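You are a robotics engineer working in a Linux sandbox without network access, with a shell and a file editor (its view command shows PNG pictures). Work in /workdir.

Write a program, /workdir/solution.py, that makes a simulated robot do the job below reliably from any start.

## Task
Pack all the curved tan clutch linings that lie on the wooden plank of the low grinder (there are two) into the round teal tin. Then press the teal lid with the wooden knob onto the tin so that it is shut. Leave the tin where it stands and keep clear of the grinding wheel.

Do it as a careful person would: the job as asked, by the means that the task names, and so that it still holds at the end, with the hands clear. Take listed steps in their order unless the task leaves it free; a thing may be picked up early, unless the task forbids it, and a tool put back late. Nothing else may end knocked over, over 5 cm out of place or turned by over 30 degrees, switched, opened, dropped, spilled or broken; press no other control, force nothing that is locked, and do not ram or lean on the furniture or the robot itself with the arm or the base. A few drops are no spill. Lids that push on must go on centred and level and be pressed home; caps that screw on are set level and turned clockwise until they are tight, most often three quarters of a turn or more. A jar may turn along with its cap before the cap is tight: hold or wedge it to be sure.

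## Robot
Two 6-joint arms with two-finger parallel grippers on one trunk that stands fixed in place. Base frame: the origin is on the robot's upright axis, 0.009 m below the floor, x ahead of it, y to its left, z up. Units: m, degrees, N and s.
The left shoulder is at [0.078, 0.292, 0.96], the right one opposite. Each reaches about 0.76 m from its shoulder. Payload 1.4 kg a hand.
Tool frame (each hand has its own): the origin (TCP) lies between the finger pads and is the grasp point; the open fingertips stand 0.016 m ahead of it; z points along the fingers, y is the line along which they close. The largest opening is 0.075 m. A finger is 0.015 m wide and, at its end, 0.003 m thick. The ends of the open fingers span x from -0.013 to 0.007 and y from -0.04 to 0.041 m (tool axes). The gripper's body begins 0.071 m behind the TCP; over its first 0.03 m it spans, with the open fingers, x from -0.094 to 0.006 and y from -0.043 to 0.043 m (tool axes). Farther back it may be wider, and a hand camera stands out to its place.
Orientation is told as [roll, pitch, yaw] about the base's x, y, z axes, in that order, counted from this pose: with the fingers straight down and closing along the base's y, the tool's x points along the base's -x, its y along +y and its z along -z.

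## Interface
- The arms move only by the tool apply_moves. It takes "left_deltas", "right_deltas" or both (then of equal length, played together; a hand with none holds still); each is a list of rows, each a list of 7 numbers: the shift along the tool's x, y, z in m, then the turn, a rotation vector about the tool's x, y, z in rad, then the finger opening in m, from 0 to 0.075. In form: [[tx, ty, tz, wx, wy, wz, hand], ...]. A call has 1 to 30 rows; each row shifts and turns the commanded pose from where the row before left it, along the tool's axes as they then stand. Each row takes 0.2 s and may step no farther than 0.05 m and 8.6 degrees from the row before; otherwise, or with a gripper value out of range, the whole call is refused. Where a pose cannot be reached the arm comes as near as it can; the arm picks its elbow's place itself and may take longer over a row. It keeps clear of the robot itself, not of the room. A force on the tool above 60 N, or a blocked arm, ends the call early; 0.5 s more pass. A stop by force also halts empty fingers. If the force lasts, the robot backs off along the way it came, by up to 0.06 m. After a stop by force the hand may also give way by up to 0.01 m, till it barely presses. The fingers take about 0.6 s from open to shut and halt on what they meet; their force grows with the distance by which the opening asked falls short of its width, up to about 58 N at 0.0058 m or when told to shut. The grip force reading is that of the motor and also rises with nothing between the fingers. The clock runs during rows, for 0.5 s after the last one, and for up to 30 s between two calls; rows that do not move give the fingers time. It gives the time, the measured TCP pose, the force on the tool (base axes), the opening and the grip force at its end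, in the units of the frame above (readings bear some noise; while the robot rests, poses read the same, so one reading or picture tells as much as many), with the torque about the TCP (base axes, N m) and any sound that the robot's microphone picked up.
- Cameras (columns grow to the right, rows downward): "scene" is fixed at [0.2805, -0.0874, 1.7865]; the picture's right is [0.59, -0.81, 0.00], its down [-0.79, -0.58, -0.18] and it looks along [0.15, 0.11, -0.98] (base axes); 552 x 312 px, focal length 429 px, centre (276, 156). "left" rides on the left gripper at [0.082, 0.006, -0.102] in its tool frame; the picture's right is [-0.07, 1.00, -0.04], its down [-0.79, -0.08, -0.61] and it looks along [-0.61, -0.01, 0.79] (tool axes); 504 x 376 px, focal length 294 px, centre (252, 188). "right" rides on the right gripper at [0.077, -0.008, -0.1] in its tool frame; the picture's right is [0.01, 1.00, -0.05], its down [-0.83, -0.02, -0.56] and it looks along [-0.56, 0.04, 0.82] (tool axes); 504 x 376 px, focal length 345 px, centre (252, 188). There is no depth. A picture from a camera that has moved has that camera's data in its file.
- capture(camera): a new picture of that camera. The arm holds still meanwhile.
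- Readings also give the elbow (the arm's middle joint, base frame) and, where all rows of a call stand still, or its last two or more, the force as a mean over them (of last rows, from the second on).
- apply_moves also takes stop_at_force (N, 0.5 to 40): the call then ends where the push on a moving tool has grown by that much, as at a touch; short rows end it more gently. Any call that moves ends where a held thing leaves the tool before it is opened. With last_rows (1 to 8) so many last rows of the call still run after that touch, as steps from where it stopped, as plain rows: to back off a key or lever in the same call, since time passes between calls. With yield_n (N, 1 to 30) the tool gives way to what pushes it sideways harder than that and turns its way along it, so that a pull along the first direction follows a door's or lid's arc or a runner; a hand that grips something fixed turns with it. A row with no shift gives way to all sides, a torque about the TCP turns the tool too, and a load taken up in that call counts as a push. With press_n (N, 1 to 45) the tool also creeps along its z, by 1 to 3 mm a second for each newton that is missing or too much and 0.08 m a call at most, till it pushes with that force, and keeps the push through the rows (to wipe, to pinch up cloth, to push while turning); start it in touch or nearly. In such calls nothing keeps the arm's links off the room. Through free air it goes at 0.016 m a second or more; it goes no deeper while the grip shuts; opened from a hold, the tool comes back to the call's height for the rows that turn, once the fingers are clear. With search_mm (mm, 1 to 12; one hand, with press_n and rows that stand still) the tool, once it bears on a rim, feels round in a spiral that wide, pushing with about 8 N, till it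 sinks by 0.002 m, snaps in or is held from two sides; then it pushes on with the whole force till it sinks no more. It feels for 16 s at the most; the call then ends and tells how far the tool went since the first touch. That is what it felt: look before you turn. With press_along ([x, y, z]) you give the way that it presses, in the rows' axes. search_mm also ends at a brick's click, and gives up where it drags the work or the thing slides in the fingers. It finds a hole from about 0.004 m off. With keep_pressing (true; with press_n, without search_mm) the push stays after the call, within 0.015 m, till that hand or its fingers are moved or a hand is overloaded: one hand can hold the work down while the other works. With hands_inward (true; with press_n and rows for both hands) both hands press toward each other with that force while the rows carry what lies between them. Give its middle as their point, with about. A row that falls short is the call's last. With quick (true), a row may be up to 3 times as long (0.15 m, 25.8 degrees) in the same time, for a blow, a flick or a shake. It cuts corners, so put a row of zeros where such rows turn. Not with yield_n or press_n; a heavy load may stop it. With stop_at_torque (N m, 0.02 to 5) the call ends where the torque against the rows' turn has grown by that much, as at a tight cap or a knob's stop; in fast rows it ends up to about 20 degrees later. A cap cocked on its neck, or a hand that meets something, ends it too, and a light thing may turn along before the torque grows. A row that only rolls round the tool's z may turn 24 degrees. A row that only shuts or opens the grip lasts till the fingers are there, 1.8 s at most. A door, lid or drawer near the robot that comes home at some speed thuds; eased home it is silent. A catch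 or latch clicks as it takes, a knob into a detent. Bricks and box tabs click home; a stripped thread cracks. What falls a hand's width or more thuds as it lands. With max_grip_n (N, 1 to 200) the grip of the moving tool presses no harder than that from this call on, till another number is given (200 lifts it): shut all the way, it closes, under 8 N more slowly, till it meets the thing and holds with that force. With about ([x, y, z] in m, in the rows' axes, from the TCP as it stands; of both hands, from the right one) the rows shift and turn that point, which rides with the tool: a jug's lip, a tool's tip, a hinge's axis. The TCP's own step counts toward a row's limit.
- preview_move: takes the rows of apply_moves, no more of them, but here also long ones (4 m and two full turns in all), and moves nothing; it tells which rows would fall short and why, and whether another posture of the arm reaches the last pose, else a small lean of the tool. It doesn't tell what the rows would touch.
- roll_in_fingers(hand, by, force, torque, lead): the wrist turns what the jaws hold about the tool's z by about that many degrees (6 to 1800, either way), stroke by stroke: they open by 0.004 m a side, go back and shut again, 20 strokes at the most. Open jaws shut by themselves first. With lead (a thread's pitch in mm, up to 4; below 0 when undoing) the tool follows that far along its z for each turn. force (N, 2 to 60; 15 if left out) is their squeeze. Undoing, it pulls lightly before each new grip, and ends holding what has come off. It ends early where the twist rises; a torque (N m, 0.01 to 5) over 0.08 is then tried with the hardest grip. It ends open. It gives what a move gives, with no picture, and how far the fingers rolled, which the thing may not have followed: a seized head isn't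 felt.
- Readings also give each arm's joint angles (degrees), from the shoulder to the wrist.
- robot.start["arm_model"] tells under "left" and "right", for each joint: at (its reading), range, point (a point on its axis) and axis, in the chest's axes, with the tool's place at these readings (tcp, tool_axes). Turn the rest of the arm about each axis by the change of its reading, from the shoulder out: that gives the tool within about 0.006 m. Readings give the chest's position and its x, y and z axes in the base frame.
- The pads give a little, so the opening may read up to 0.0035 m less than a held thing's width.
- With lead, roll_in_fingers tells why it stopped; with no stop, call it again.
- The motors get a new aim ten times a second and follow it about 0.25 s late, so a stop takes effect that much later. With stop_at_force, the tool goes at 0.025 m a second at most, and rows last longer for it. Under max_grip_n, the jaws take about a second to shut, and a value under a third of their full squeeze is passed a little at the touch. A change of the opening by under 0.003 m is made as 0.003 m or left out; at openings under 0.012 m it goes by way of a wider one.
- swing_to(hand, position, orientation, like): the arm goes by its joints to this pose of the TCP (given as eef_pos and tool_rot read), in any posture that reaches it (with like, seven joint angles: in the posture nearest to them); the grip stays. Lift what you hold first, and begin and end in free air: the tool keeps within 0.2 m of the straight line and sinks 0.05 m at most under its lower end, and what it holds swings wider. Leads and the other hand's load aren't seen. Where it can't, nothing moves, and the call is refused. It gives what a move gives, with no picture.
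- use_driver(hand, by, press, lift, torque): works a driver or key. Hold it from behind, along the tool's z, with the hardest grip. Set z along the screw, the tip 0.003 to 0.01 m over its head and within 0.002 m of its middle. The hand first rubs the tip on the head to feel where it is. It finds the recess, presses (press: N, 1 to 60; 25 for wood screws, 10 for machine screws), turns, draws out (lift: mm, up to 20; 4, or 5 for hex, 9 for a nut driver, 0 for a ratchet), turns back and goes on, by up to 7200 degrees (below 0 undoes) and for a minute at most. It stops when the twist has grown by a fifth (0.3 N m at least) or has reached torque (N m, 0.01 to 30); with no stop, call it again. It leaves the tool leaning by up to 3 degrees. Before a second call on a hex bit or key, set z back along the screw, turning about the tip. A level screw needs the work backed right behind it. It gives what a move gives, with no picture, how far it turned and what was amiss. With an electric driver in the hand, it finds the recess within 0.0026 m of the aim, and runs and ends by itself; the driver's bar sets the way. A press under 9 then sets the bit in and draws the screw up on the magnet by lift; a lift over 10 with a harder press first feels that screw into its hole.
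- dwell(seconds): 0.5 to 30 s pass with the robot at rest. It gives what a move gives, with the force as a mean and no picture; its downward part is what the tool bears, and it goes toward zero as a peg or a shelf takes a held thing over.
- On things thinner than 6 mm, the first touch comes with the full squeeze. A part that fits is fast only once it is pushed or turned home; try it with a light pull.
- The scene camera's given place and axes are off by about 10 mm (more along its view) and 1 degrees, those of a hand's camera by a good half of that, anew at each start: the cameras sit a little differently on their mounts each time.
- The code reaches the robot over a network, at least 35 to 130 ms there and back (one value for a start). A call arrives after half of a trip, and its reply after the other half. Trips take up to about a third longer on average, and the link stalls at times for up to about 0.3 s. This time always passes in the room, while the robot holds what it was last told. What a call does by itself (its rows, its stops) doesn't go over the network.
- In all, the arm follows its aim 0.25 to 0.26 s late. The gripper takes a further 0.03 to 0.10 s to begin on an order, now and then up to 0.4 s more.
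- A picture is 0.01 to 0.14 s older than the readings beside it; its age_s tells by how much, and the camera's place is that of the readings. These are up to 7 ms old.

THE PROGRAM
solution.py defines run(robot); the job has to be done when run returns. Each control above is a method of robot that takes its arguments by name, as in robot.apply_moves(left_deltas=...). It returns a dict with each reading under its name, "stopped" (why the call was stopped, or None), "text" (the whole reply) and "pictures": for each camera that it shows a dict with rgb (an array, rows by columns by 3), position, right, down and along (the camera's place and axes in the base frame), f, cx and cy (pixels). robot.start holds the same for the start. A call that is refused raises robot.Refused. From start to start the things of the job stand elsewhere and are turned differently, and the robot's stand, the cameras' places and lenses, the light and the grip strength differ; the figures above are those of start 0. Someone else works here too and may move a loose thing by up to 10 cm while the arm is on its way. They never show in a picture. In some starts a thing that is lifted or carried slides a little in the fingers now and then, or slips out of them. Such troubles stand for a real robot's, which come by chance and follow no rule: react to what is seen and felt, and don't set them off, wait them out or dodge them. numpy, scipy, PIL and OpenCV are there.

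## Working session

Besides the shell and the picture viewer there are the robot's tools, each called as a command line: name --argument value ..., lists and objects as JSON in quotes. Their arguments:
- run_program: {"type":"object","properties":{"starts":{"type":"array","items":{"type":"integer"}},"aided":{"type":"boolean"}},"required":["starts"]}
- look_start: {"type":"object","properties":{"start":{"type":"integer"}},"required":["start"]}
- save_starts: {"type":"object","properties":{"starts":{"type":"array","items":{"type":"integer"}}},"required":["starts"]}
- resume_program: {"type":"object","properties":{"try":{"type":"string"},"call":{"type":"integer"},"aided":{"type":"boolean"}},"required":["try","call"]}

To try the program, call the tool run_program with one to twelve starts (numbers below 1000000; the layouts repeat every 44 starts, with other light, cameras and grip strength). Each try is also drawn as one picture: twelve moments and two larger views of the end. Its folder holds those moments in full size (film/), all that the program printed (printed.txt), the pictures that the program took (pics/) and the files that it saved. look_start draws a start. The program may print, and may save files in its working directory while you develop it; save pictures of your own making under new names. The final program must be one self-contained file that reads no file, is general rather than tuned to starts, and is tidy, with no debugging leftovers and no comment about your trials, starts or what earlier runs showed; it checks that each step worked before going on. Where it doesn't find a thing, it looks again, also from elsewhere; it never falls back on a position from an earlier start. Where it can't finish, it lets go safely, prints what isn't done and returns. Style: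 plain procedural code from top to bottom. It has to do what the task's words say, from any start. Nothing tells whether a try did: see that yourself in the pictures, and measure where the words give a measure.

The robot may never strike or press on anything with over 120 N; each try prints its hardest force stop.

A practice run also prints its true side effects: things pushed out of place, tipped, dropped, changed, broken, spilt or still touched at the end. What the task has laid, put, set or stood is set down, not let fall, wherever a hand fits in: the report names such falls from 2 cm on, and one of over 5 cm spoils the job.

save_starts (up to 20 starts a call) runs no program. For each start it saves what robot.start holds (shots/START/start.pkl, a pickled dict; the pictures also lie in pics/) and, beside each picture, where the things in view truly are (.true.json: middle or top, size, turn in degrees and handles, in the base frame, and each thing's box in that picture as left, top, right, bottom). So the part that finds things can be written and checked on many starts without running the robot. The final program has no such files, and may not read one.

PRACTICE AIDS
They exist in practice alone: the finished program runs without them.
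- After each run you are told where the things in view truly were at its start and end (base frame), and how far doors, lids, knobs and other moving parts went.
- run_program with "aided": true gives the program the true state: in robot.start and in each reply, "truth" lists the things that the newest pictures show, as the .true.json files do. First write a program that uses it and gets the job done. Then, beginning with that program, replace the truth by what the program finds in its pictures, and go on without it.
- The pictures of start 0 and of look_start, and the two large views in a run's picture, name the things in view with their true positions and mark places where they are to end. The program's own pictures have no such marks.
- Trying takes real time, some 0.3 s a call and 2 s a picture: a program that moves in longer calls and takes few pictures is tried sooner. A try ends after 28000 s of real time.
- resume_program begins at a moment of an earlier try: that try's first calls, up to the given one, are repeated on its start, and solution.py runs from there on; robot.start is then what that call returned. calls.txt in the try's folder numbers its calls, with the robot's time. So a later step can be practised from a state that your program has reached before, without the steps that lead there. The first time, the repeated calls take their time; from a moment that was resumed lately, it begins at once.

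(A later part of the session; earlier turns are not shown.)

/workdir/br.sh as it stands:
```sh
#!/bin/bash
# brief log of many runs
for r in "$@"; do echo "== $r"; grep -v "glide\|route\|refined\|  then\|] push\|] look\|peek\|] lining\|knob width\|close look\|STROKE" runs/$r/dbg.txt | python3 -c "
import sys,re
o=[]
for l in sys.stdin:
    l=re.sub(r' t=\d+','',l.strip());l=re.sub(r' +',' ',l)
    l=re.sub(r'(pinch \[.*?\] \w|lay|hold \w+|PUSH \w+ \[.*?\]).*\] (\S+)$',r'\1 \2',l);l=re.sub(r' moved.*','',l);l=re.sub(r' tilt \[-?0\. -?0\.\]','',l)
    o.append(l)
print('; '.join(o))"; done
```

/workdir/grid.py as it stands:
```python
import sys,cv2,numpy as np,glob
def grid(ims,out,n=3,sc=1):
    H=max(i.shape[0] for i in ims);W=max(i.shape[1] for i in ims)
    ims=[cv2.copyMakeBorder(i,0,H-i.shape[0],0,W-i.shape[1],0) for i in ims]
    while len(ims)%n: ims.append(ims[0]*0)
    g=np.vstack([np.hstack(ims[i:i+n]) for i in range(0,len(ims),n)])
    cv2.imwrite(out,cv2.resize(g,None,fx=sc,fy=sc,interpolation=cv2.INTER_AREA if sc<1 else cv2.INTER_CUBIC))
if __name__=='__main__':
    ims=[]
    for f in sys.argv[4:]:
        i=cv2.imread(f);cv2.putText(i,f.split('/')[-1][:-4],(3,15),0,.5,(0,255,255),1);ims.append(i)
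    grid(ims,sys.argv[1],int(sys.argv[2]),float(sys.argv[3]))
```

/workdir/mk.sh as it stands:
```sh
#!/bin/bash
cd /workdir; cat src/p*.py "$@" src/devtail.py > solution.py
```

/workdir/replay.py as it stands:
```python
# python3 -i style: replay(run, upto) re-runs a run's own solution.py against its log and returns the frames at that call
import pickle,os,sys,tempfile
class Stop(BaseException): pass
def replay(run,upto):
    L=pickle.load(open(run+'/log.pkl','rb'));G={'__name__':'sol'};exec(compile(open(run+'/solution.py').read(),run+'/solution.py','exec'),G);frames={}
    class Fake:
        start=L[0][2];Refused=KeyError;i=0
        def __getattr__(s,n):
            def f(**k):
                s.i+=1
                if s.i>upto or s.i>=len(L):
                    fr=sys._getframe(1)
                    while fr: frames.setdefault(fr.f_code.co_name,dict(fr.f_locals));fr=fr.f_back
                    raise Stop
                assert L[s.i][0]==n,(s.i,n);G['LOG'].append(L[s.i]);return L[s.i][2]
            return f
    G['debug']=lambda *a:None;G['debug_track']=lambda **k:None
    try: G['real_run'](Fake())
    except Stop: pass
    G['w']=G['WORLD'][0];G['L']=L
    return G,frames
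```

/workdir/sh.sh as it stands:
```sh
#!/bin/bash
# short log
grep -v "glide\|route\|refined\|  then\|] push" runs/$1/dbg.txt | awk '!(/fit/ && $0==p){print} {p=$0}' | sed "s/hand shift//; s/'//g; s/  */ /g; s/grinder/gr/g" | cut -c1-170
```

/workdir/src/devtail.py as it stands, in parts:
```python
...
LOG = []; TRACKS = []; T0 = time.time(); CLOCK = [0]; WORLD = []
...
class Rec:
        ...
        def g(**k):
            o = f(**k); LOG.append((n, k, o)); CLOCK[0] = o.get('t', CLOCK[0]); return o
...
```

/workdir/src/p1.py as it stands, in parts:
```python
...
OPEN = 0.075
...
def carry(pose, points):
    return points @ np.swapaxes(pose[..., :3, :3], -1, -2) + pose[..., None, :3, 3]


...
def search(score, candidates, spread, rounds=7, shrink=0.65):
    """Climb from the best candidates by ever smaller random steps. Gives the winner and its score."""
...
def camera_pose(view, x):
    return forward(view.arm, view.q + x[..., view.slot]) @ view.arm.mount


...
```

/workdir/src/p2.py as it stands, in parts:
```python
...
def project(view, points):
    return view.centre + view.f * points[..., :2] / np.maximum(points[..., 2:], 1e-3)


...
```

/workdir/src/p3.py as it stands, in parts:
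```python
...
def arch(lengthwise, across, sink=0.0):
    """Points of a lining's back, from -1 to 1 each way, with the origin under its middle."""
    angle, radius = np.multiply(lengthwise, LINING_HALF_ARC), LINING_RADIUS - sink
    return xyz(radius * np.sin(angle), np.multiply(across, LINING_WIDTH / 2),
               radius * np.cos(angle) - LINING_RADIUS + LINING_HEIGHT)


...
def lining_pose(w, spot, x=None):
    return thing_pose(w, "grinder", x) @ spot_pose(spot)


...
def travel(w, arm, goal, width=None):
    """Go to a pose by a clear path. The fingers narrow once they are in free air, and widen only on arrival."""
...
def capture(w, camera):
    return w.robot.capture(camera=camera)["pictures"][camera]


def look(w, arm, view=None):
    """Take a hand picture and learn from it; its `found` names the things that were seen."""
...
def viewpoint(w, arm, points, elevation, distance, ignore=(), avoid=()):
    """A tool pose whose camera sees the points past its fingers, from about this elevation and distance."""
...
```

run_program --starts '[4580,4940,5030,5075,5120,5165,5255,5345,5480,5570,5615,5660]'

```text
start 4580: the program ran to its end; ended at 140 s after 63 calls; force stops 0; side effects: plank lining on the floor; picture: runs/033_start4580/film.png
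truly, at the start (base frame, m): clutch lining middle [0.535, -0.154, 0.554], turned 105.0 degrees; packing tin middle [0.558, -0.04, 0.573], turned -96.0 degrees; clutch lining middle [0.48, -0.071, 0.554], turned -86.0 degrees; low grinder wheel middle [0.685, -0.331, 0.673], turned to -0.0 degrees (shut 0.0, open 360.0); lid middle [0.671, -0.012, 0.57], turned -96.0 degrees
truly, at the end (base frame, m): clutch lining middle [0.566, -0.032, 0.558], turned -148.0 degrees; packing tin middle [0.558, -0.04, 0.573], turned -96.0 degrees; clutch lining middle [0.37, 0.009, 0.004], turned -139.0 degrees; low grinder wheel middle [0.685, -0.331, 0.673], turned to -0.0 degrees (shut 0.0, open 360.0); low grinder switch middle [0.637, -0.367, 0.585], turned to -12.0 degrees (shut -12.0, open 12.0); fan rotor middle [0.165, -0.481, 0.533], turned to 0.0 degrees (shut 0.0, open 360.0)
truly, parts that move: low grinder wheel turns from 0 (shut) to 360 (open) degrees: -0 at the start, -0 to -0 on the way, -0 at the end; low grinder switch turns from -12 (shut) to 12 (open) degrees: -12 at the start, -12 to -12 on the way, -12 at the end; fan rotor turns from 0 (shut) to 360 (open) degrees: 0 at the start, 0 to 0 on the way, 0 at the end
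Not done: a lining cannot be reached without touching the wheel. 1 of 2 linings are packed and the tin is not shut.

start 4940: the program ran to its end; ended at 174 s after 96 calls; force stops 0; side effects: none; picture: runs/033_start4940/film.png
truly, at the start (base frame, m): clutch lining middle [0.528, -0.103, 0.561], turned -31.0 degrees; packing tin middle [0.512, 0.006, 0.579], turned -89.0 degrees; clutch lining middle [0.444, -0.037, 0.561], turned -74.0 degrees; low grinder wheel middle [0.672, -0.267, 0.679], turned to -0.0 degrees (shut 0.0, open 360.0); low grinder switch middle [0.629, -0.309, 0.592], turned to -12.0 degrees (shut -12.0, open 12.0); lid middle [0.621, 0.048, 0.576], turned -89.0 degrees
truly, at the end (base frame, m): packing tin middle [0.512, 0.007, 0.579], turned -89.0 degrees; low grinder wheel middle [0.672, -0.267, 0.679], turned to -0.0 degrees (shut 0.0, open 360.0); low grinder switch middle [0.629, -0.309, 0.592], turned to -12.0 degrees (shut -12.0, open 12.0); lid middle [0.512, 0.007, 0.612], turned -89.0 degrees
truly, parts that move: low grinder wheel turns from 0 (shut) to 360 (open) degrees: -0 at the start, -0 to -0 on the way, -0 at the end; low grinder switch turns from -12 (shut) to 12 (open) degrees: -12 at the start, -12 to -12 on the way, -12 at the end; fan rotor turns from 0 (shut) to 360 (open) degrees: 0 at the start, 0 to 0 on the way, 0 at the end
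Both linings are in the tin and its lid is pressed home.

start 5030: the program ran to its end; ended at 199 s after 94 calls; force stops 0; side effects: none; picture: runs/033_start5030/film.png
truly, at the start (base frame, m): clutch lining middle [0.476, -0.035, 0.555], turned 8.0 degrees; packing tin middle [0.461, 0.067, 0.574], turned -84.0 degrees; clutch lining middle [0.414, 0.009, 0.555], turned -51.0 degrees; low grinder wheel middle [0.646, -0.19, 0.674], turned to -0.0 degrees (shut 0.0, open 360.0); low grinder switch middle [0.607, -0.236, 0.586], turned to -12.0 degrees (shut -12.0, open 12.0); lid middle [0.566, 0.119, 0.571], turned -84.0 degrees
truly, at the end (base frame, m): packing tin middle [0.461, 0.067, 0.574], turned -84.0 degrees; lid middle [0.461, 0.067, 0.607], turned -84.0 degrees; low grinder wheel middle [0.646, -0.19, 0.674], turned to -0.0 degrees (shut 0.0, open 360.0); low grinder switch middle [0.607, -0.236, 0.586], turned to -12.0 degrees (shut -12.0, open 12.0)
truly, parts that move: low grinder wheel turns from 0 (shut) to 360 (open) degrees: -0 at the start, -0 to -0 on the way, -0 at the end; low grinder switch turns from -12 (shut) to 12 (open) degrees: -12 at the start, -12 to -12 on the way, -12 at the end; fan rotor turns from 0 (shut) to 360 (open) degrees: 0 at the start, 0 to 0 on the way, 0 at the end
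Both linings are in the tin and its lid is pressed home.

start 5075: the program ran to its end; ended at 188 s after 71 calls; force stops 0; side effects: plank lining on the floor; picture: runs/033_start5075/film.png
truly, at the start (base frame, m): clutch lining middle [0.535, -0.034, 0.559], turned -2.0 degrees; packing tin middle [0.51, 0.069, 0.578], turned -83.0 degrees; clutch lining middle [0.446, 0.02, 0.559], turned -70.0 degrees; lid middle [0.615, 0.121, 0.575], turned -83.0 degrees; low grinder wheel middle [0.697, -0.187, 0.678], turned to -0.0 degrees (shut 0.0, open 360.0); low grinder switch middle [0.658, -0.233, 0.59], turned to -12.0 degrees (shut -12.0, open 12.0)
truly, at the end (base frame, m): clutch lining middle [0.519, 0.076, 0.563], turned 39.0 degrees; packing tin middle [0.51, 0.069, 0.578], turned -83.0 degrees; clutch lining middle [0.585, 0.181, 0.009], turned 33.0 degrees; fan rotor middle [0.222, -0.446, 0.538], turned to 0.0 degrees (shut 0.0, open 360.0); low grinder wheel middle [0.697, -0.187, 0.678], turned to -0.0 degrees (shut 0.0, open 360.0); low grinder switch middle [0.658, -0.233, 0.59], turned to -12.0 degrees (shut -12.0, open 12.0)
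truly, parts that move: low grinder wheel turns from 0 (shut) to 360 (open) degrees: -0 at the start, -0 to -0 on the way, -0 at the end; low grinder switch turns from -12 (shut) to 12 (open) degrees: -12 at the start, -12 to -12 on the way, -12 at the end; fan rotor turns from 0 (shut) to 360 (open) degrees: 0 at the start, 0 to 0 on the way, 0 at the end
Not done: a lining was not found. 1 of 2 linings are packed and the tin is not shut.

start 5120: the program ran to its end; ended at 189 s after 94 calls; force stops 0; side effects: none; picture: runs/033_start5120/film.png
truly, at the start (base frame, m): clutch lining middle [0.551, -0.071, 0.565], turned 164.0 degrees; packing tin middle [0.541, 0.03, 0.584], turned -90.0 degrees; clutch lining middle [0.479, -0.01, 0.565], turned -70.0 degrees; low grinder wheel middle [0.698, -0.245, 0.684], turned to -0.0 degrees (shut 0.0, open 360.0); low grinder switch middle [0.654, -0.286, 0.596], turned to -12.0 degrees (shut -12.0, open 12.0); lid middle [0.651, 0.07, 0.581], turned -90.0 degrees
truly, at the end (base frame, m): packing tin middle [0.541, 0.031, 0.584], turned -92.0 degrees; low grinder wheel middle [0.698, -0.245, 0.684], turned to -0.0 degrees (shut 0.0, open 360.0); fan rotor middle [0.197, -0.449, 0.544], turned to 0.0 degrees (shut 0.0, open 360.0); low grinder switch middle [0.654, -0.286, 0.596], turned to -12.0 degrees (shut -12.0, open 12.0); lid middle [0.541, 0.031, 0.617], turned -90.0 degrees
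truly, parts that move: low grinder wheel turns from 0 (shut) to 360 (open) degrees: -0 at the start, -0 to -0 on the way, -0 at the end; low grinder switch turns from -12 (shut) to 12 (open) degrees: -12 at the start, -12 to -12 on the way, -12 at the end; fan rotor turns from 0 (shut) to 360 (open) degrees: 0 at the start, 0 to 0 on the way, 0 at the end
Both linings are in the tin and its lid is pressed home.

start 5165: the program ran to its end; ended at 257 s after 90 calls; force stops 0; side effects: plank lining on the floor; plank lining was dropped, not set down; plank lining was dropped, not set down; picture: runs/033_start5165/film.png
truly, at the start (base frame, m): clutch lining middle [0.542, -0.133, 0.549], turned -84.0 degrees; packing tin middle [0.553, -0.027, 0.567], turned -91.0 degrees; clutch lining middle [0.481, -0.069, 0.549], turned -84.0 degrees; low grinder wheel middle [0.703, -0.306, 0.667], turned to -0.0 degrees (shut 0.0, open 360.0)
truly, at the end (base frame, m): 
truly, parts that move: low grinder wheel turns from 0 (shut) to 360 (open) degrees: -0 at the start, -0 to -0 on the way, -0 at the end; low grinder switch turns from -12 (shut) to 12 (open) degrees: -12 at the start, -12 to -12 on the way, -12 at the end; fan rotor turns from 0 (shut) to 360 (open) degrees: 0 at the start, 0 to 0 on the way, 0 at the end
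Not done: a lining was not found. 0 of 2 linings are packed and the tin is not shut.

start 5255: the program ran to its end; ended at 177 s after 70 calls; force stops 0; side effects: none; picture: runs/033_start5255/film.png
truly, at the start (base frame, m): clutch lining middle [0.509, -0.06, 0.553], turned -40.0 degrees; packing tin middle [0.486, 0.039, 0.571], turned -89.0 degrees; clutch lining middle [0.418, 0.003, 0.553], turned -67.0 degrees; lid middle [0.596, 0.08, 0.568], turned -89.0 degrees; low grinder wheel middle [0.646, -0.235, 0.672], turned to -0.0 degrees (shut 0.0, open 360.0); low grinder switch middle [0.602, -0.277, 0.584], turned to -12.0 degrees (shut -12.0, open 12.0)
truly, at the end (base frame, m): clutch lining middle [0.516, -0.06, 0.556], turned -27.0 degrees; packing tin middle [0.486, 0.039, 0.571], turned -89.0 degrees; clutch lining middle [0.487, 0.037, 0.557], turned 86.0 degrees; low grinder wheel middle [0.646, -0.235, 0.672], turned to -0.0 degrees (shut 0.0, open 360.0); low grinder switch middle [0.602, -0.277, 0.584], turned to -12.0 degrees (shut -12.0, open 12.0); fan rotor middle [0.147, -0.444, 0.532], turned to 0.0 degrees (shut 0.0, open 360.0)
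truly, parts that move: low grinder wheel turns from 0 (shut) to 360 (open) degrees: -0 at the start, -0 to -0 on the way, -0 at the end; low grinder switch turns from -12 (shut) to 12 (open) degrees: -12 at the start, -12 to -12 on the way, -12 at the end; fan rotor turns from 0 (shut) to 360 (open) degrees: 0 at the start, 0 to 0 on the way, 0 at the end
Not done: a lining was not found. 1 of 2 linings are packed and the tin is not shut.

start 5345: the program ran to its end; ended at 199 s after 102 calls; force stops 0; side effects: none; picture: runs/033_start5345/film.png
truly, at the start (base frame, m): clutch lining middle [0.58, -0.097, 0.549], turned -154.0 degrees; packing tin middle [0.536, -0.017, 0.567], turned -90.0 degrees; clutch lining middle [0.475, -0.065, 0.549], turned -70.0 degrees; low grinder wheel middle [0.693, -0.292, 0.667], turned to -0.0 degrees (shut 0.0, open 360.0); low grinder switch middle [0.65, -0.333, 0.58], turned to -12.0 degrees (shut -12.0, open 12.0)
truly, at the end (base frame, m): packing tin middle [0.543, -0.016, 0.567], turned -91.0 degrees; low grinder wheel middle [0.693, -0.292, 0.667], turned to -0.0 degrees (shut 0.0, open 360.0); low grinder switch middle [0.65, -0.333, 0.58], turned to -12.0 degrees (shut -12.0, open 12.0); fan rotor middle [0.193, -0.498, 0.528], turned to 0.0 degrees (shut 0.0, open 360.0); lid middle [0.543, -0.016, 0.6], turned -90.0 degrees
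truly, parts that move: low grinder wheel turns from 0 (shut) to 360 (open) degrees: -0 at the start, -0 to -0 on the way, -0 at the end; low grinder switch turns from -12 (shut) to 12 (open) degrees: -12 at the start, -12 to -12 on the way, -12 at the end; fan rotor turns from 0 (shut) to 360 (open) degrees: 0 at the start, 0 to 0 on the way, 0 at the end
Both linings are in the tin and its lid is pressed home.

start 5480: the program ran to its end; ended at 181 s after 92 calls; force stops 0; side effects: none; picture: runs/033_start5480/film.png
truly, at the start (base frame, m): clutch lining middle [0.56, -0.033, 0.562], turned -128.0 degrees; packing tin middle [0.544, 0.062, 0.581], turned -87.0 degrees; clutch lining middle [0.492, 0.002, 0.562], turned -67.0 degrees; lid middle [0.652, 0.107, 0.578], turned -87.0 degrees; low grinder wheel middle [0.713, -0.206, 0.681], turned to -0.0 degrees (shut 0.0, open 360.0); low grinder switch middle [0.671, -0.249, 0.593], turned to -12.0 degrees (shut -12.0, open 12.0)
truly, at the end (base frame, m): packing tin middle [0.543, 0.062, 0.581], turned -87.0 degrees; fan rotor middle [0.222, -0.433, 0.541], turned to 0.0 degrees (shut 0.0, open 360.0); lid middle [0.543, 0.062, 0.614], turned -87.0 degrees; low grinder wheel middle [0.713, -0.206, 0.681], turned to -0.0 degrees (shut 0.0, open 360.0); low grinder switch middle [0.671, -0.249, 0.593], turned to -12.0 degrees (shut -12.0, open 12.0)
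truly, parts that move: low grinder wheel turns from 0 (shut) to 360 (open) degrees: -0 at the start, -0 to -0 on the way, -0 at the end; low grinder switch turns from -12 (shut) to 12 (open) degrees: -12 at the start, -12 to -12 on the way, -12 at the end; fan rotor turns from 0 (shut) to 360 (open) degrees: 0 at the start, 0 to 0 on the way, 0 at the end
Both linings are in the tin and its lid is pressed home.

start 5570: the program ran to its end; ended at 185 s after 95 calls; force stops 0; side effects: none; picture: runs/033_start5570/film.png
truly, at the start (base frame, m): clutch lining middle [0.533, -0.104, 0.566], turned 37.0 degrees; packing tin middle [0.545, -0.008, 0.585], turned -95.0 degrees; clutch lining middle [0.479, -0.051, 0.566], turned -77.0 degrees; low grinder wheel middle [0.676, -0.297, 0.685], turned to -0.0 degrees (shut 0.0, open 360.0); lid middle [0.658, 0.022, 0.582], turned -95.0 degrees
truly, at the end (base frame, m): packing tin middle [0.548, -0.008, 0.585], turned -96.0 degrees; low grinder wheel middle [0.676, -0.297, 0.685], turned to -0.0 degrees (shut 0.0, open 360.0); low grinder switch middle [0.629, -0.333, 0.597], turned to -12.0 degrees (shut -12.0, open 12.0); fan rotor middle [0.158, -0.454, 0.545], turned to 0.0 degrees (shut 0.0, open 360.0); lid middle [0.548, -0.008, 0.618], turned -97.0 degrees
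truly, parts that move: low grinder wheel turns from 0 (shut) to 360 (open) degrees: -0 at the start, -0 to -0 on the way, -0 at the end; low grinder switch turns from -12 (shut) to 12 (open) degrees: -12 at the start, -12 to -12 on the way, -12 at the end; fan rotor turns from 0 (shut) to 360 (open) degrees: 0 at the start, 0 to 0 on the way, 0 at the end
Both linings are in the tin and its lid is pressed home.

start 5615: the program ran to its end; ended at 219 s after 109 calls; force stops 0; side effects: none; picture: runs/033_start5615/film.png
truly, at the start (base frame, m): clutch lining middle [0.53, -0.033, 0.561], turned -121.0 degrees; packing tin middle [0.488, 0.039, 0.579], turned -84.0 degrees; clutch lining middle [0.436, -0.02, 0.561], turned -65.0 degrees; low grinder wheel middle [0.672, -0.219, 0.68], turned to -0.0 degrees (shut 0.0, open 360.0); lid middle [0.593, 0.091, 0.576], turned -84.0 degrees
truly, at the end (base frame, m): packing tin middle [0.488, 0.04, 0.579], turned -84.0 degrees; lid middle [0.488, 0.04, 0.612], turned -84.0 degrees; fan rotor middle [0.194, -0.473, 0.54], turned to 0.0 degrees (shut 0.0, open 360.0); low grinder wheel middle [0.672, -0.219, 0.68], turned to -0.0 degrees (shut 0.0, open 360.0); low grinder switch middle [0.633, -0.264, 0.592], turned to -12.0 degrees (shut -12.0, open 12.0)
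truly, parts that move: low grinder wheel turns from 0 (shut) to 360 (open) degrees: -0 at the start, -0 to -0 on the way, -0 at the end; fan rotor turns from 0 (shut) to 360 (open) degrees: 0 at the start, 0 to 0 on the way, 0 at the end; low grinder switch turns from -12 (shut) to 12 (open) degrees: -12 at the start, -12 to -12 on the way, -12 at the end
Both linings are in the tin and its lid is pressed home.

start 5660: the program ran to its end; ended at 186 s after 90 calls; force stops 0; side effects: none; picture: runs/033_start5660/film.png
truly, at the start (base frame, m): clutch lining middle [0.547, -0.042, 0.552], turned 15.0 degrees; packing tin middle [0.526, 0.051, 0.57], turned -84.0 degrees; clutch lining middle [0.469, 0.005, 0.552], turned -64.0 degrees; low grinder wheel middle [0.71, -0.207, 0.67], turned to -0.0 degrees (shut 0.0, open 360.0); lid middle [0.632, 0.102, 0.567], turned -84.0 degrees; low grinder switch middle [0.67, -0.253, 0.583], turned to -12.0 degrees (shut -12.0, open 12.0)
truly, at the end (base frame, m): packing tin middle [0.528, 0.051, 0.57], turned -84.0 degrees; fan rotor middle [0.231, -0.46, 0.531], turned to 0.0 degrees (shut 0.0, open 360.0); lid middle [0.528, 0.051, 0.603], turned -84.0 degrees; low grinder wheel middle [0.71, -0.207, 0.67], turned to -0.0 degrees (shut 0.0, open 360.0)
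truly, parts that move: low grinder wheel turns from 0 (shut) to 360 (open) degrees: -0 at the start, -0 to -0 on the way, -0 at the end; low grinder switch turns from -12 (shut) to 12 (open) degrees: -12 at the start, -12 to -12 on the way, -12 at the end; fan rotor turns from 0 (shut) to 360 (open) degrees: 0 at the start, 0 to 0 on the way, 0 at the end
Both linings are in the tin and its lid is pressed home.
```

```bash
cd /workdir && ./br.sh 033_start4580 033_start5075 033_start5165 033_start5255 | cut -c1-1500
```

```text
== 033_start4580
[12] second search found tin; [14] pinch [-0.1428 -0.0804 2.8245] r 1.01; [22] pinch [-0.1459 -0.0808 2.793 ] r 1.15; [30] HEARD thud, thud; [30] width 0.0; [36] pinch [-0.0467 -0.0651 2.9789] r 0.57; [46] width 0.0189; [47] lay 1.55; [55] CLING 0.29; [58] FILL 0.23; [62] pinch [-0.0039 -0.0034 1.6151] r -3.03; [63] end real 251 s
== 033_start5075
[12] second search found grinder; [14] pinch [-0.1406 -0.0694 2.8122] r 1.09; [21] HEARD thud; [21] width 0.0; [36] pinch [-0.0425 -0.0344 0.8656] r 1.00; [46] width 0.0192; [47] lay 1.41; [54] CLING 0.38; [57] FILL 0.21; [71] end real 302 s
== 033_start5165
[14] pinch [-0.1394 -0.0735 2.7068] r 1.19; [23] HEARD thud; [23] width 0.0; [38] pinch [-0.052 -0.0545 2.7205] r 0.17; [38] PUSH right [-0.0591 -0.0613 2.7205] 0.77; [61] pinch [-0.0571 -0.0638 2.7108] r 0.54; [69] width 0.0205; [70] lay 1.58; [71] HEARD thud; [71] STOPPED stopped in row 4 (right hand): the held thing left the tool; the commanded pose is now the measured one []; [72] lay 1.58; [72] lay 1.58; [72] lay 1.57; [76] FILL 0.00; [78] second search found grinder; [90] end real 401 s
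== 033_start5255
[14] pinch [-0.1454 -0.0665 2.986 ] l 0.83; [22] width 0.019; [23] lay 1.73; [34] CLING 0.26; [37] FILL 0.23; [43] pinch [-0.0429 -0.0238 0.3213] l 0.28; [52] width 0.0048; [70] end real 291 s
```

```bash
cd /workdir && ./sh.sh 033_start4580 | sed -n 1,32p; ./sh.sh 033_start5075 | sed -n 1,18p; python3 grid.py g.png 3 0.9 runs/033_start4580/v029_right.jpg runs/033_start5075/v020_right.jpg runs/033_start5165/v022_right.jpg runs/033_start5165/v068_right.jpg runs/033_start5165/v070_right.jpg runs/033_start5255/v051_left.jpg
```

```text
[7 t=8] look left [gr, lid, tin] [ 4.2 12.5 -8.8] lid:1.00/66/0.19 tin:0.70/64/0.20 gr:0.89/40/0.13
[9 t=11] look left [gr, lid, tin] [-2.6 1.7 -0.3] gr:0.97/40/0.17 tin:0.68/64/0.18 lid:1.00/57/0.18 rim:1.00/40/0.39
[12 t=18] second search found tin
[12 t=18] look right [gr, lid, tin] [11.6 6.2 2.3] gr:0.58/38/0.48 tin:0.20/64/0.61 lid:0.88/36/0.57 tin:0.55/64/0.25
[14 t=24] look right [gr, lid] [ 2.7 -12.7 5. ] gr:0.93/40/0.40 lid:0.44/34/0.82
[14 t=24] lining [-0.0427 -0.0629 2.978 ] 0.60
[14 t=24] lining [-0.1428 -0.0804 2.8245] 0.60
[14 t=24] pinch [-0.1428 -0.0804 2.8245] right 0.046 [-0.4476 0.7026 -0.0079 -0.0066 0.0006] 1.01
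[17 t=39] look right [tin] [-12.7 1.1 -6.1] tin:0.89/36/0.68
[17 t=39] close look 0.52 of 0.54 off 6.4
[20 t=44] look right [lid, tin] [-1.4 0.5 1.1] tin:0.57/58/0.36 lid:1.00/34/0.30 rim:0.25/24/1.29
[22 t=47] look right [gr, lid, tin] [4.1 2. 4.2] gr:0.56/34/0.28 tin:0.58/49/0.60 lid:1.00/51/0.21 rim:0.48/32/0.62
[22 t=47] lining [-0.0474 -0.0647 2.9799] 0.74
[22 t=47] lining [-0.1459 -0.0808 2.793 ] 0.73
[22 t=47] pinch [-0.1459 -0.0808 2.793 ] right 0.046 [-0.305 0.7229 0.0016 -0.0019 0.0003] 1.15
[24 t=55] look right [tin] [-2.6 0.8 -0.4] tin:0.95/31/0.49
[24 t=55] close look 0.52 of 0.62 off 1.1
[26 t=57] look right [tin] [-0.1 -0.7 0.6] tin:0.73/44/0.61
[26 t=57] close look 0.48 of 0.58 off 0.4
[29 t=59] peek
[29 t=59] look right [tin] [-1.8 1. -0.2] tin:0.53/37/0.37
[30 t=63] HEARD thud, thud
[30 t=63] width 0.0
[34 t=69] look right [gr, lid, tin] [-0.7 -0.4 0.6] gr:0.60/25/0.65 tin:0.56/64/0.37 lid:0.97/31/0.19 rim:0.53/35/0.79
[36 t=72] look right [gr, lid, tin] [ 2.9 -0.6 1.5] gr:0.35/40/0.63 tin:0.63/64/0.51 lid:1.00/53/0.21 rim:0.65/39/0.80
[36 t=72] lining [-0.0467 -0.0651 2.9789] 0.75
[36 t=72] lining [-0.0048 0.0028 1.6086] 0.50
[36 t=72] pinch [-0.0467 -0.0651 2.9789] right 0.046 [-2.5389 1.0071 0.0498 -0.0025 -0. ] 0.57
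[38 t=84] look right [tin] [2.5 4.6 2.9] tin:0.54/25/0.40
[38 t=84] close look 0.45 of 0.46 off 2.7
[40 t=86] look right [tin] [-0.2 1.7 0.7] tin:0.62/24/0.33
[40 t=86] close look 0.40 of 0.42 off 3.0
[7 t=8] look left [gr, lid, tin] [ 2.9 10.3 -1.4] lid:1.00/66/0.20 tin:0.63/64/0.19 gr:0.86/40/0.18
[9 t=11] look left [gr, lid, tin] [ 0. -3.3 1.4] gr:0.91/28/0.13 tin:0.70/64/0.19 lid:1.00/66/0.17 rim:0.80/40/0.39
[12 t=19] second search found gr
[12 t=19] look right [gr, lid, tin] [11.6 0.5 -0.7] tin:0.78/49/0.33 lid:0.92/54/0.21 gr:1.00/21/0.25
[14 t=25] look right [gr, tin] [-7.1 0.4 -2.4] gr:0.76/25/0.20 tin:0.77/64/0.31 lid:0.25/26/1.31 rim:0.69/34/0.76
[14 t=25] lining [-0.1406 -0.0694 2.8122] 0.78
[14 t=25] lining [-0.043 -0.034 0.877] 0.74
[14 t=25] pinch [-0.1406 -0.0694 2.8122] right 0.046 [-0.4352 0.6802 0.001 -0.0038 0.0006] 1.09
[16 t=34] look right [tin] [-1.8 1.1 3. ] tin:0.82/55/0.41 rim:0.21/26/1.19
[16 t=34] close look 0.52 of 0.67 off 0.9
[18 t=36] look right [tin] [ 0.6 -1.6 1.1] tin:0.75/51/0.50
[18 t=36] close look 0.48 of 0.62 off 0.9
[20 t=37] peek
[20 t=37] look right [tin] [-0.7 -0.4 0.6] tin:0.60/47/0.54
[21 t=41] HEARD thud
[21 t=41] width 0.0
[25 t=47] look right [gr, lid, tin] [-2. 2.9 -2.9] gr:0.74/19/0.27 tin:0.70/64/0.38 lid:0.86/53/0.23 rim:0.55/40/0.62
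[27 t=54] look right [gr, lid, tin] [-0.1 -0.1 -1.2] gr:1.00/18/0.19 tin:0.84/64/0.22 lid:1.00/55/0.20 rim:0.81/40/0.70
```

View /workdir/g.png

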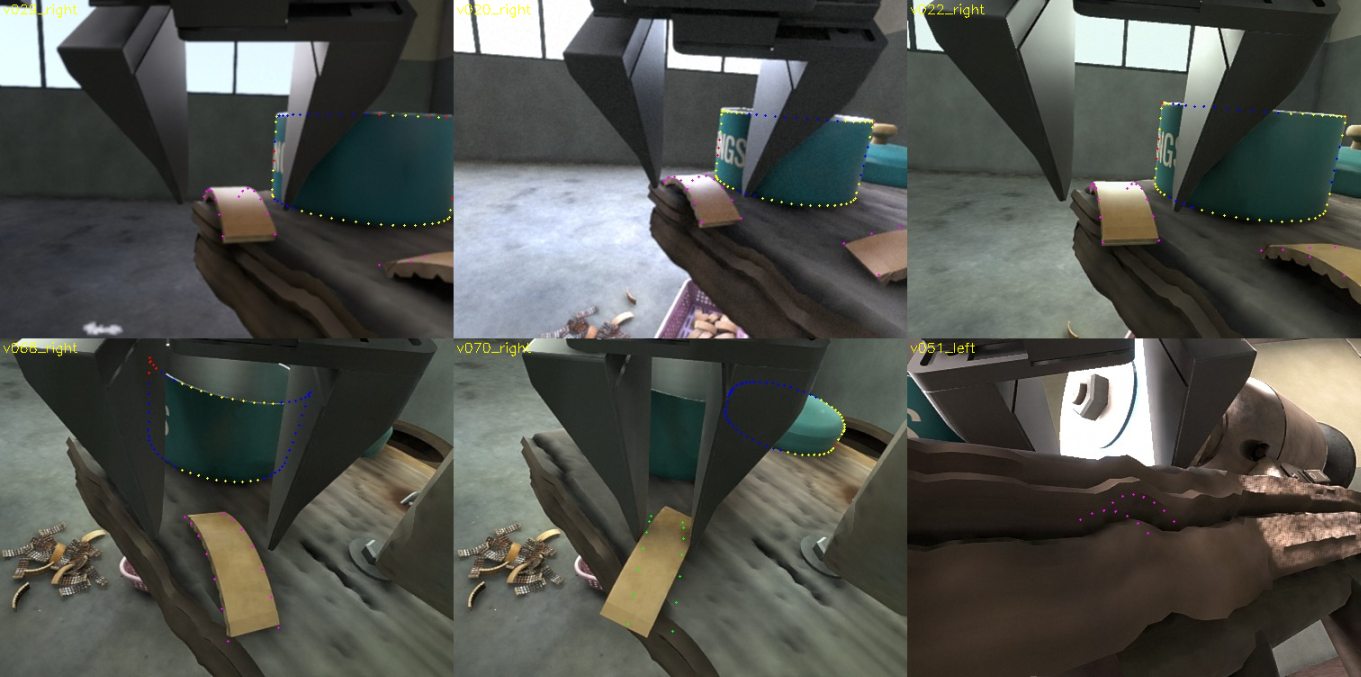

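```bash
cd /workdir && sed -n 18,24p runs/033_start5075/calls.txt | cut -c1-200; cat > solution.py <<'E'
import numpy as np, cv2
def run(robot):
    ims=[]
    for wd in (0.038,0.034,0.030,0.027,0.024,0.021,0.018,0.0):
        r=robot.apply_moves(right_deltas=[[0]*6+[wd]],max_grip_n=12)
        p=robot.capture(camera='right');im=np.ascontiguousarray(p['pictures']['right']['rgb'][::-1,::-1,::-1][130:290,170:370])
        im=cv2.resize(im,None,fx=1.8,fy=1.8,interpolation=cv2.INTER_CUBIC);cv2.putText(im,str(r['right_width']),(2,14),0,.5,(0,255,255));ims.append(im)
        print(wd,r['t'],r['right_width'],r['right_finger_force'],r.get('heard'),r['right_eef_pos'],[(t['centre'],t['yaw']) for t in p.get('truth',[]) if 'lining' in t['name']][-1:])
    cv2.imwrite('t.png',np.vstack([np.hstack(ims[:4]),np.hstack(ims[4:])]))
E
```

```text
18 36.0 s capture
19 37.1 s apply_moves
20 37.2 s capture
21 40.9 s apply_moves
22 42.2 s apply_moves
23 46.1 s apply_moves
24 47.2 s apply_moves
```

resume_program --try "033_start5075" --call 20 --aided true

```text
start 5075: the program ran to its end; ended at 47 s after 16 calls; force stops 0; side effects: plank lining is still touched; picture: runs/034_start5075/film.png
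truly, at the start (base frame, m): clutch lining middle [0.535, -0.034, 0.559], turned -2.0 degrees; packing tin middle [0.51, 0.069, 0.578], turned -83.0 degrees; clutch lining middle [0.446, 0.02, 0.559], turned -70.0 degrees; lid middle [0.615, 0.121, 0.575], turned -83.0 degrees; low grinder wheel middle [0.697, -0.187, 0.678], turned to -0.0 degrees (shut 0.0, open 360.0); low grinder switch middle [0.658, -0.233, 0.59], turned to -12.0 degrees (shut -12.0, open 12.0)
truly, at the end (base frame, m): clutch lining middle [0.535, -0.034, 0.559], turned -2.0 degrees; packing tin middle [0.51, 0.069, 0.578], turned -83.0 degrees; clutch lining middle [0.447, 0.022, 0.556], turned -100.0 degrees; lid middle [0.615, 0.121, 0.575], turned -83.0 degrees; low grinder wheel middle [0.697, -0.187, 0.678], turned to -0.0 degrees (shut 0.0, open 360.0)
truly, parts that move: low grinder wheel turns from 0 (shut) to 360 (open) degrees: -0 at the start, -0 to -0 on the way, -0 at the end; low grinder switch turns from -12 (shut) to 12 (open) degrees: -12 at the start, -12 to -12 on the way, -12 at the end; fan rotor turns from 0 (shut) to 360 (open) degrees: 0 at the start, 0 to 0 on the way, 0 at the end
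0.038 38.2 0.0389 0.1 None [0.4476, 0.0186, 0.5779] [([0.446, 0.02, 0.559], -70.0)]
0.034 39.1 0.0352 0.1 None [0.4478, 0.0187, 0.5781] [([0.446, 0.02, 0.559], -70.0)]
0.03 40.7 0.0289 0.0 None [0.4498, 0.02, 0.5791] [([0.447, 0.021, 0.559], -71.0)]
0.027 42.1 0.0259 0.2 None [0.4494, 0.0196, 0.5789] [([0.448, 0.021, 0.559], -71.0)]
0.024 43.5 0.0229 0.0 None [0.4491, 0.0194, 0.5784] [([0.447, 0.022, 0.555], -103.0)]
0.021 44.8 0.0204 0.8 None [0.4489, 0.0194, 0.5784] [([0.448, 0.021, 0.555], -105.0)]
0.018 46.4 0.0189 10.0 None [0.4482, 0.0193, 0.5786] [([0.447, 0.022, 0.556], -100.0)]
0.0 47.3 0.0189 9.7 None [0.4482, 0.0193, 0.5786] [([0.447, 0.022, 0.556], -100.0)]
```

View /workdir/runs/034_start5075/t.png

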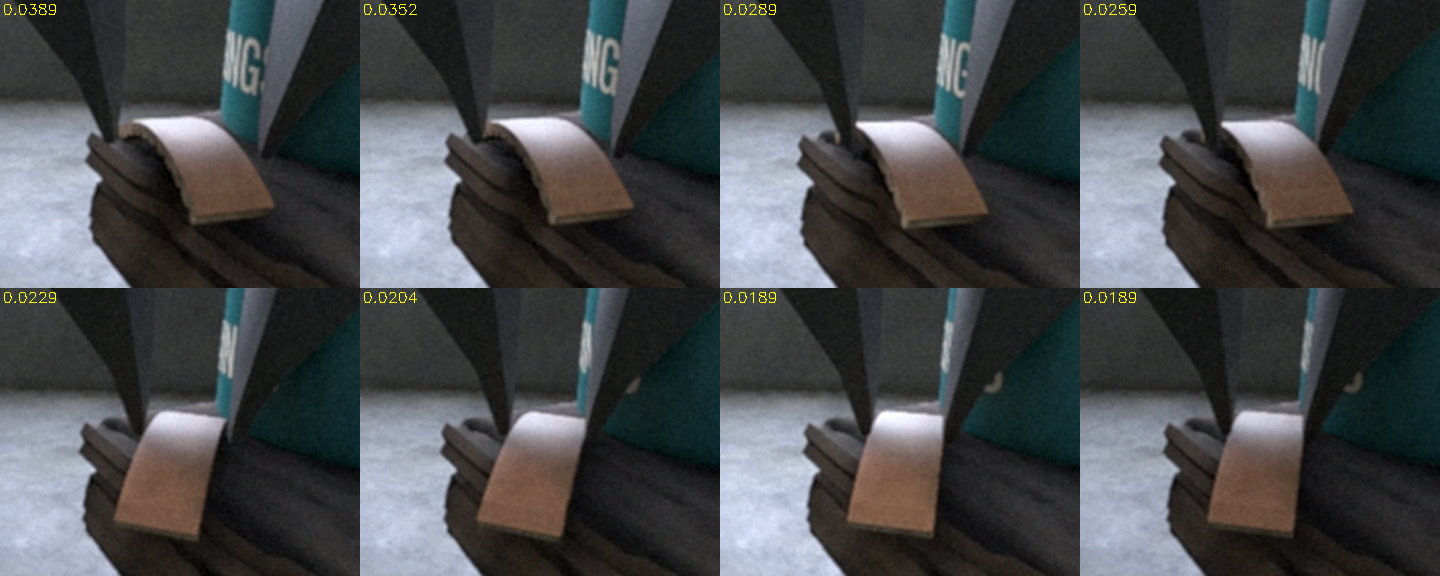

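```bash
cd /workdir && ./sh.sh 033_start5255 | sed -n '/^\[43/,/^\[52/p'; grep "^\[\(49\|50\|51\)" runs/033_start5255/dbg.txt | grep glide; cat > tail_x.py <<'E'

def run(robot):
    import pickle, base64
    w = pickle.loads(base64.b64decode(STATE)); w.robot = robot; WORLD.append(w)
    arm = w.arms[HAND == 'right']; o = arm.other; spot = w.linings[0]
    pts = carry(lining_pose(w, spot), arch(np.linspace(-1, 1, 5)[:, None], [-1, 1]).reshape(-1, 3))
    travel(w, o, viewpoint(w, o, pts, 0.25, 0.2), OPEN)
    ims = []
    for wd in (0.046, 0.038, 0.033, 0.029, 0.025, 0.021, 0.017, 0.0):
        r = robot.apply_moves(**{HAND + '_deltas': [[0] * 6 + [wd]]}, max_grip_n=12)
        v = look(w, o); p = LOG[-1][2]
        c = project(v, carry(inv(camera_pose(v, w.x)), pts)).mean(0)
        im = cv2.getRectSubPix(p['pictures'][o.hand]['rgb'], (180, 130), tuple(c))[::-1, ::-1, ::-1]
        im = cv2.resize(im, None, fx=2, fy=2, interpolation=cv2.INTER_CUBIC); cv2.putText(im, str(r[HAND + '_width']), (2, 14), 0, .5, (0, 255, 255)); ims.append(im)
        print(wd, r[HAND + '_width'], r[HAND + '_finger_force'], r.get('heard'), r[HAND + '_eef_pos'], [(t['centre'], t['yaw']) for t in p.get('truth', []) if 'lining' in t['name']][:1])
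    cv2.imwrite('t.png', np.vstack([np.hstack(ims[:4]), np.hstack(ims[4:])]))
E
cat > state.py <<'E'
# state.py run call hand -> state_x.py with the program's state after that call
import sys,pickle,base64
from replay import replay
G,F=replay('runs/'+sys.argv[1],int(sys.argv[2]));w=G['w'];w.robot=None
open('state_x.py','w').write(f"\nSTATE={base64.b64encode(pickle.dumps(w))!r}\nHAND={sys.argv[3]!r}\n")
E
OMP_NUM_THREADS=1 python3 state.py 033_start5255 50 left && ./mk.sh state_x.py tail_x.py; ls -la solution.py
```

```text
[43 t=91] look right [gr, lid, tin] [-0.1 -0.4 -0.7] gr:0.96/28/0.20 tin:0.73/64/0.22 lid:1.00/54/0.19 rim:0.93/40/0.39
[43 t=91] lining [-0.0429 -0.0238 0.3213] 0.70
[43 t=91] pinch [-0.0429 -0.0238 0.3213] left 0.046 [ 0.6248 1.3412 0.0663 -0.0119 0.0005] 0.28
[46 t=106] look left [gr] [ 0.7 2.4 -1.4] gr:0.53/30/0.21
[48 t=110] look left [] [0. 0. 0.]
[51 t=112] peek
[51 t=112] look left [] [0. 0. 0.]
[52 t=116] width 0.0048
[49 t=111]   glide [ 1.   0.7 -1.3] 0.1
[50 t=112]   glide [-0.4  0.7 -1.1] 0.2
-rw-r--r-- 1 agent agent 267900 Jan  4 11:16 solution.py
```

resume_program --try "033_start5255" --call 51 --aided true

```text
start 5255: the program ran to its end; ended at 127 s after 17 calls; force stops 0; side effects: plank lining is still touched; picture: runs/035_start5255/film.png
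truly, at the start (base frame, m): clutch lining middle [0.509, -0.06, 0.553], turned -40.0 degrees; packing tin middle [0.486, 0.039, 0.571], turned -89.0 degrees; clutch lining middle [0.418, 0.003, 0.553], turned -67.0 degrees; lid middle [0.596, 0.08, 0.568], turned -89.0 degrees; low grinder wheel middle [0.646, -0.235, 0.672], turned to -0.0 degrees (shut 0.0, open 360.0); low grinder switch middle [0.602, -0.277, 0.584], turned to -12.0 degrees (shut -12.0, open 12.0)
truly, at the end (base frame, m): clutch lining middle [0.511, -0.059, 0.557], turned -21.0 degrees; packing tin middle [0.486, 0.039, 0.571], turned -89.0 degrees; clutch lining middle [0.487, 0.037, 0.557], turned 86.0 degrees; lid middle [0.596, 0.08, 0.568], turned -89.0 degrees; low grinder switch middle [0.602, -0.277, 0.584], turned to -12.0 degrees (shut -12.0, open 12.0); low grinder wheel middle [0.646, -0.235, 0.672], turned to -0.0 degrees (shut 0.0, open 360.0); fan rotor middle [0.147, -0.444, 0.532], turned to 0.0 degrees (shut 0.0, open 360.0)
truly, parts that move: low grinder wheel turns from 0 (shut) to 360 (open) degrees: -0 at the start, -0 to -0 on the way, -0 at the end; low grinder switch turns from -12 (shut) to 12 (open) degrees: -12 at the start, -12 to -12 on the way, -12 at the end; fan rotor turns from 0 (shut) to 360 (open) degrees: 0 at the start, 0 to 0 on the way, 0 at the end
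0.046 0.0475 0.0 None [0.4824, -0.0583, 0.5706] [([0.509, -0.06, 0.553], -40.0)]
0.038 0.0386 0.0 None [0.4817, -0.058, 0.5689] [([0.509, -0.06, 0.553], -40.0)]
0.033 0.0325 0.2 None [0.4826, -0.0589, 0.5704] [([0.51, -0.059, 0.553], -39.0)]
0.029 0.0286 0.3 None [0.4831, -0.0583, 0.5714] [([0.509, -0.058, 0.556], -34.0)]
0.025 0.0246 0.1 None [0.4832, -0.0588, 0.5718] [([0.509, -0.059, 0.557], -30.0)]
0.021 0.0216 0.0 None [0.483, -0.0592, 0.5719] [([0.51, -0.06, 0.558], -27.0)]
0.017 0.0176 0.1 None [0.483, -0.0592, 0.5719] [([0.511, -0.059, 0.558], -27.0)]
0.0 0.0053 13.9 None [0.4834, -0.0591, 0.5722] [([0.511, -0.059, 0.557], -21.0)]
```

View /workdir/runs/035_start5255/t.png

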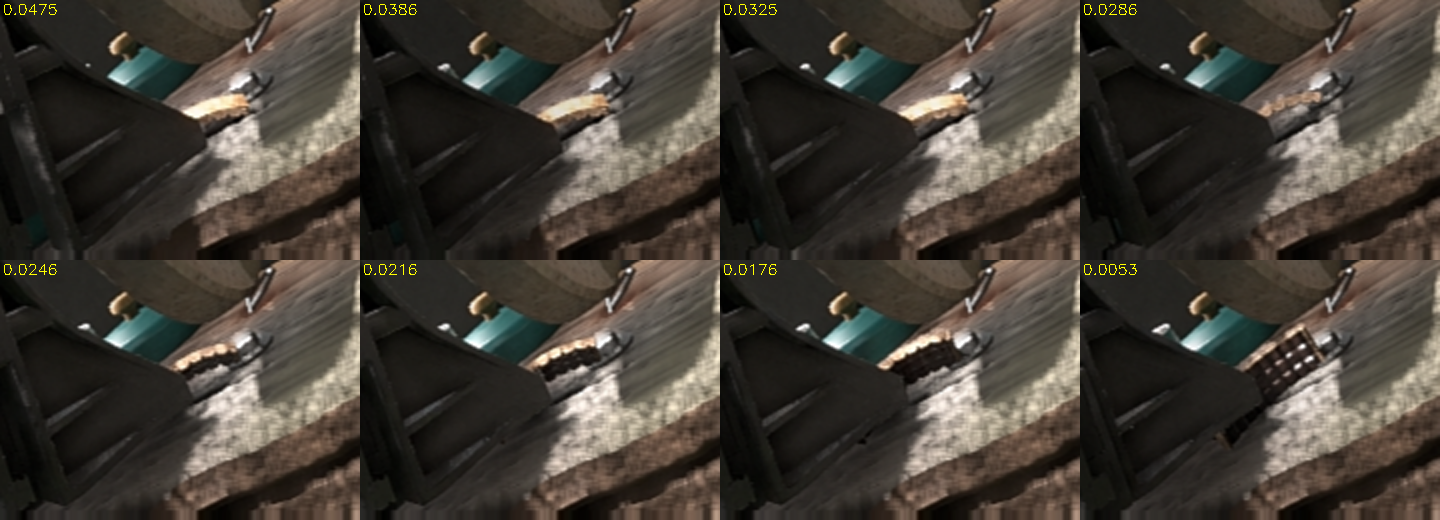

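```bash
cd /workdir && cat > picks.py <<'E'
import glob,re,sys,numpy as np
R=[]
for f in sorted(glob.glob('runs/0*/dbg.txt')):
    if int(f[5:8])<int(sys.argv[1]): continue
    last=None;L=open(f).read().splitlines()
    for k,l in enumerate(L):
        m=re.search(r'\] pinch \[(.*?)\] (\w+) (\S+) \[(.*?)\] (\S+)',l)
        if m: last=m
        n=re.search(r'\] width (\S+)',l)
        if n and last:
            s=np.array(last[1].split(),float);g=np.array(last[4].split(),float);psi=np.arctan(np.tan(g[0]))
            c=s[1]+g[3]*np.sin(s[2])+(g[4]*np.cos(s[2]) if len(g)>4 else 0);foot=min(c+(e-g[3])*np.sin(s[2]+psi) for e in(-.03,.03))
            lost=any('left the tool' in x for x in L[k:k+9])
            R.append((abs(np.degrees(psi)),np.degrees(g[1]),foot*1000,float(n[1])*1000,lost,f[5:8]+'_'+f[14:-8],last[2][0],s[0]<-.1))
print(len(R))
ok=lambda r:17<r[3]<20 and not r[4]
for lo,hi in((0,10),(10,20),(20,25),(25,30),(30,35),(35,45),(45,90)):
    S=[r for r in R if lo<=r[0]<hi and r[2]>-88];print('psi',lo,hi,sum(map(ok,S)),len(S),[(r[5],round(r[1]),r[3]) for r in S if not ok(r)],'pitches',sorted(round(r[1]) for r in S) if lo>=25 else '')
for lo,hi in((-120,-95),(-95,-92),(-92,-88),(-88,-85),(-85,-80),(-80,0)):
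    S=[r for r in R if lo<=r[2]<hi];print('foot',lo,hi,sum(map(ok,S)),len(S),[(r[5],round(r[0]),r[3]) for r in S if not ok(r)])
E
python3 picks.py 24
```

```text
100
psi 0 10 33 35 [('026_121', -9, 0.0), ('033_5345', 71, 20.299999999999997)] pitches 
psi 10 20 15 17 [('031_167', 49, 20.400000000000002), ('032_4535', 46, 20.0)] pitches 
psi 20 25 9 9 [] pitches 
psi 25 30 12 13 [('032_4535', 73, 21.1)] pitches [30, 31, 46, 47, 51, 57, 57, 63, 70, 70, 70, 71, 73]
psi 30 35 7 8 [('032_4895', 69, 20.9)] pitches [34, 39, 39, 49, 58, 64, 65, 69]
psi 35 45 0 1 [('033_5255', 77, 4.8)] pitches [77]
psi 45 90 0 0 [] pitches []
foot -120 -95 0 1 [('033_4580', 17, 0.0)]
foot -95 -92 4 5 [('033_5165', 14, 0.0)]
foot -92 -88 8 11 [('032_4940', 18, 0.0), ('033_5075', 25, 0.0), ('033_5165', 24, 20.5)]
foot -88 -85 13 14 [('026_121', 3, 0.0)]
foot -85 -80 12 13 [('032_4535', 17, 20.0)]
foot -80 0 51 56 [('031_167', 13, 20.400000000000002), ('032_4535', 25, 21.1), ('032_4895', 31, 20.9), ('033_5255', 36, 4.8), ('033_5345', 10, 20.299999999999997)]
```

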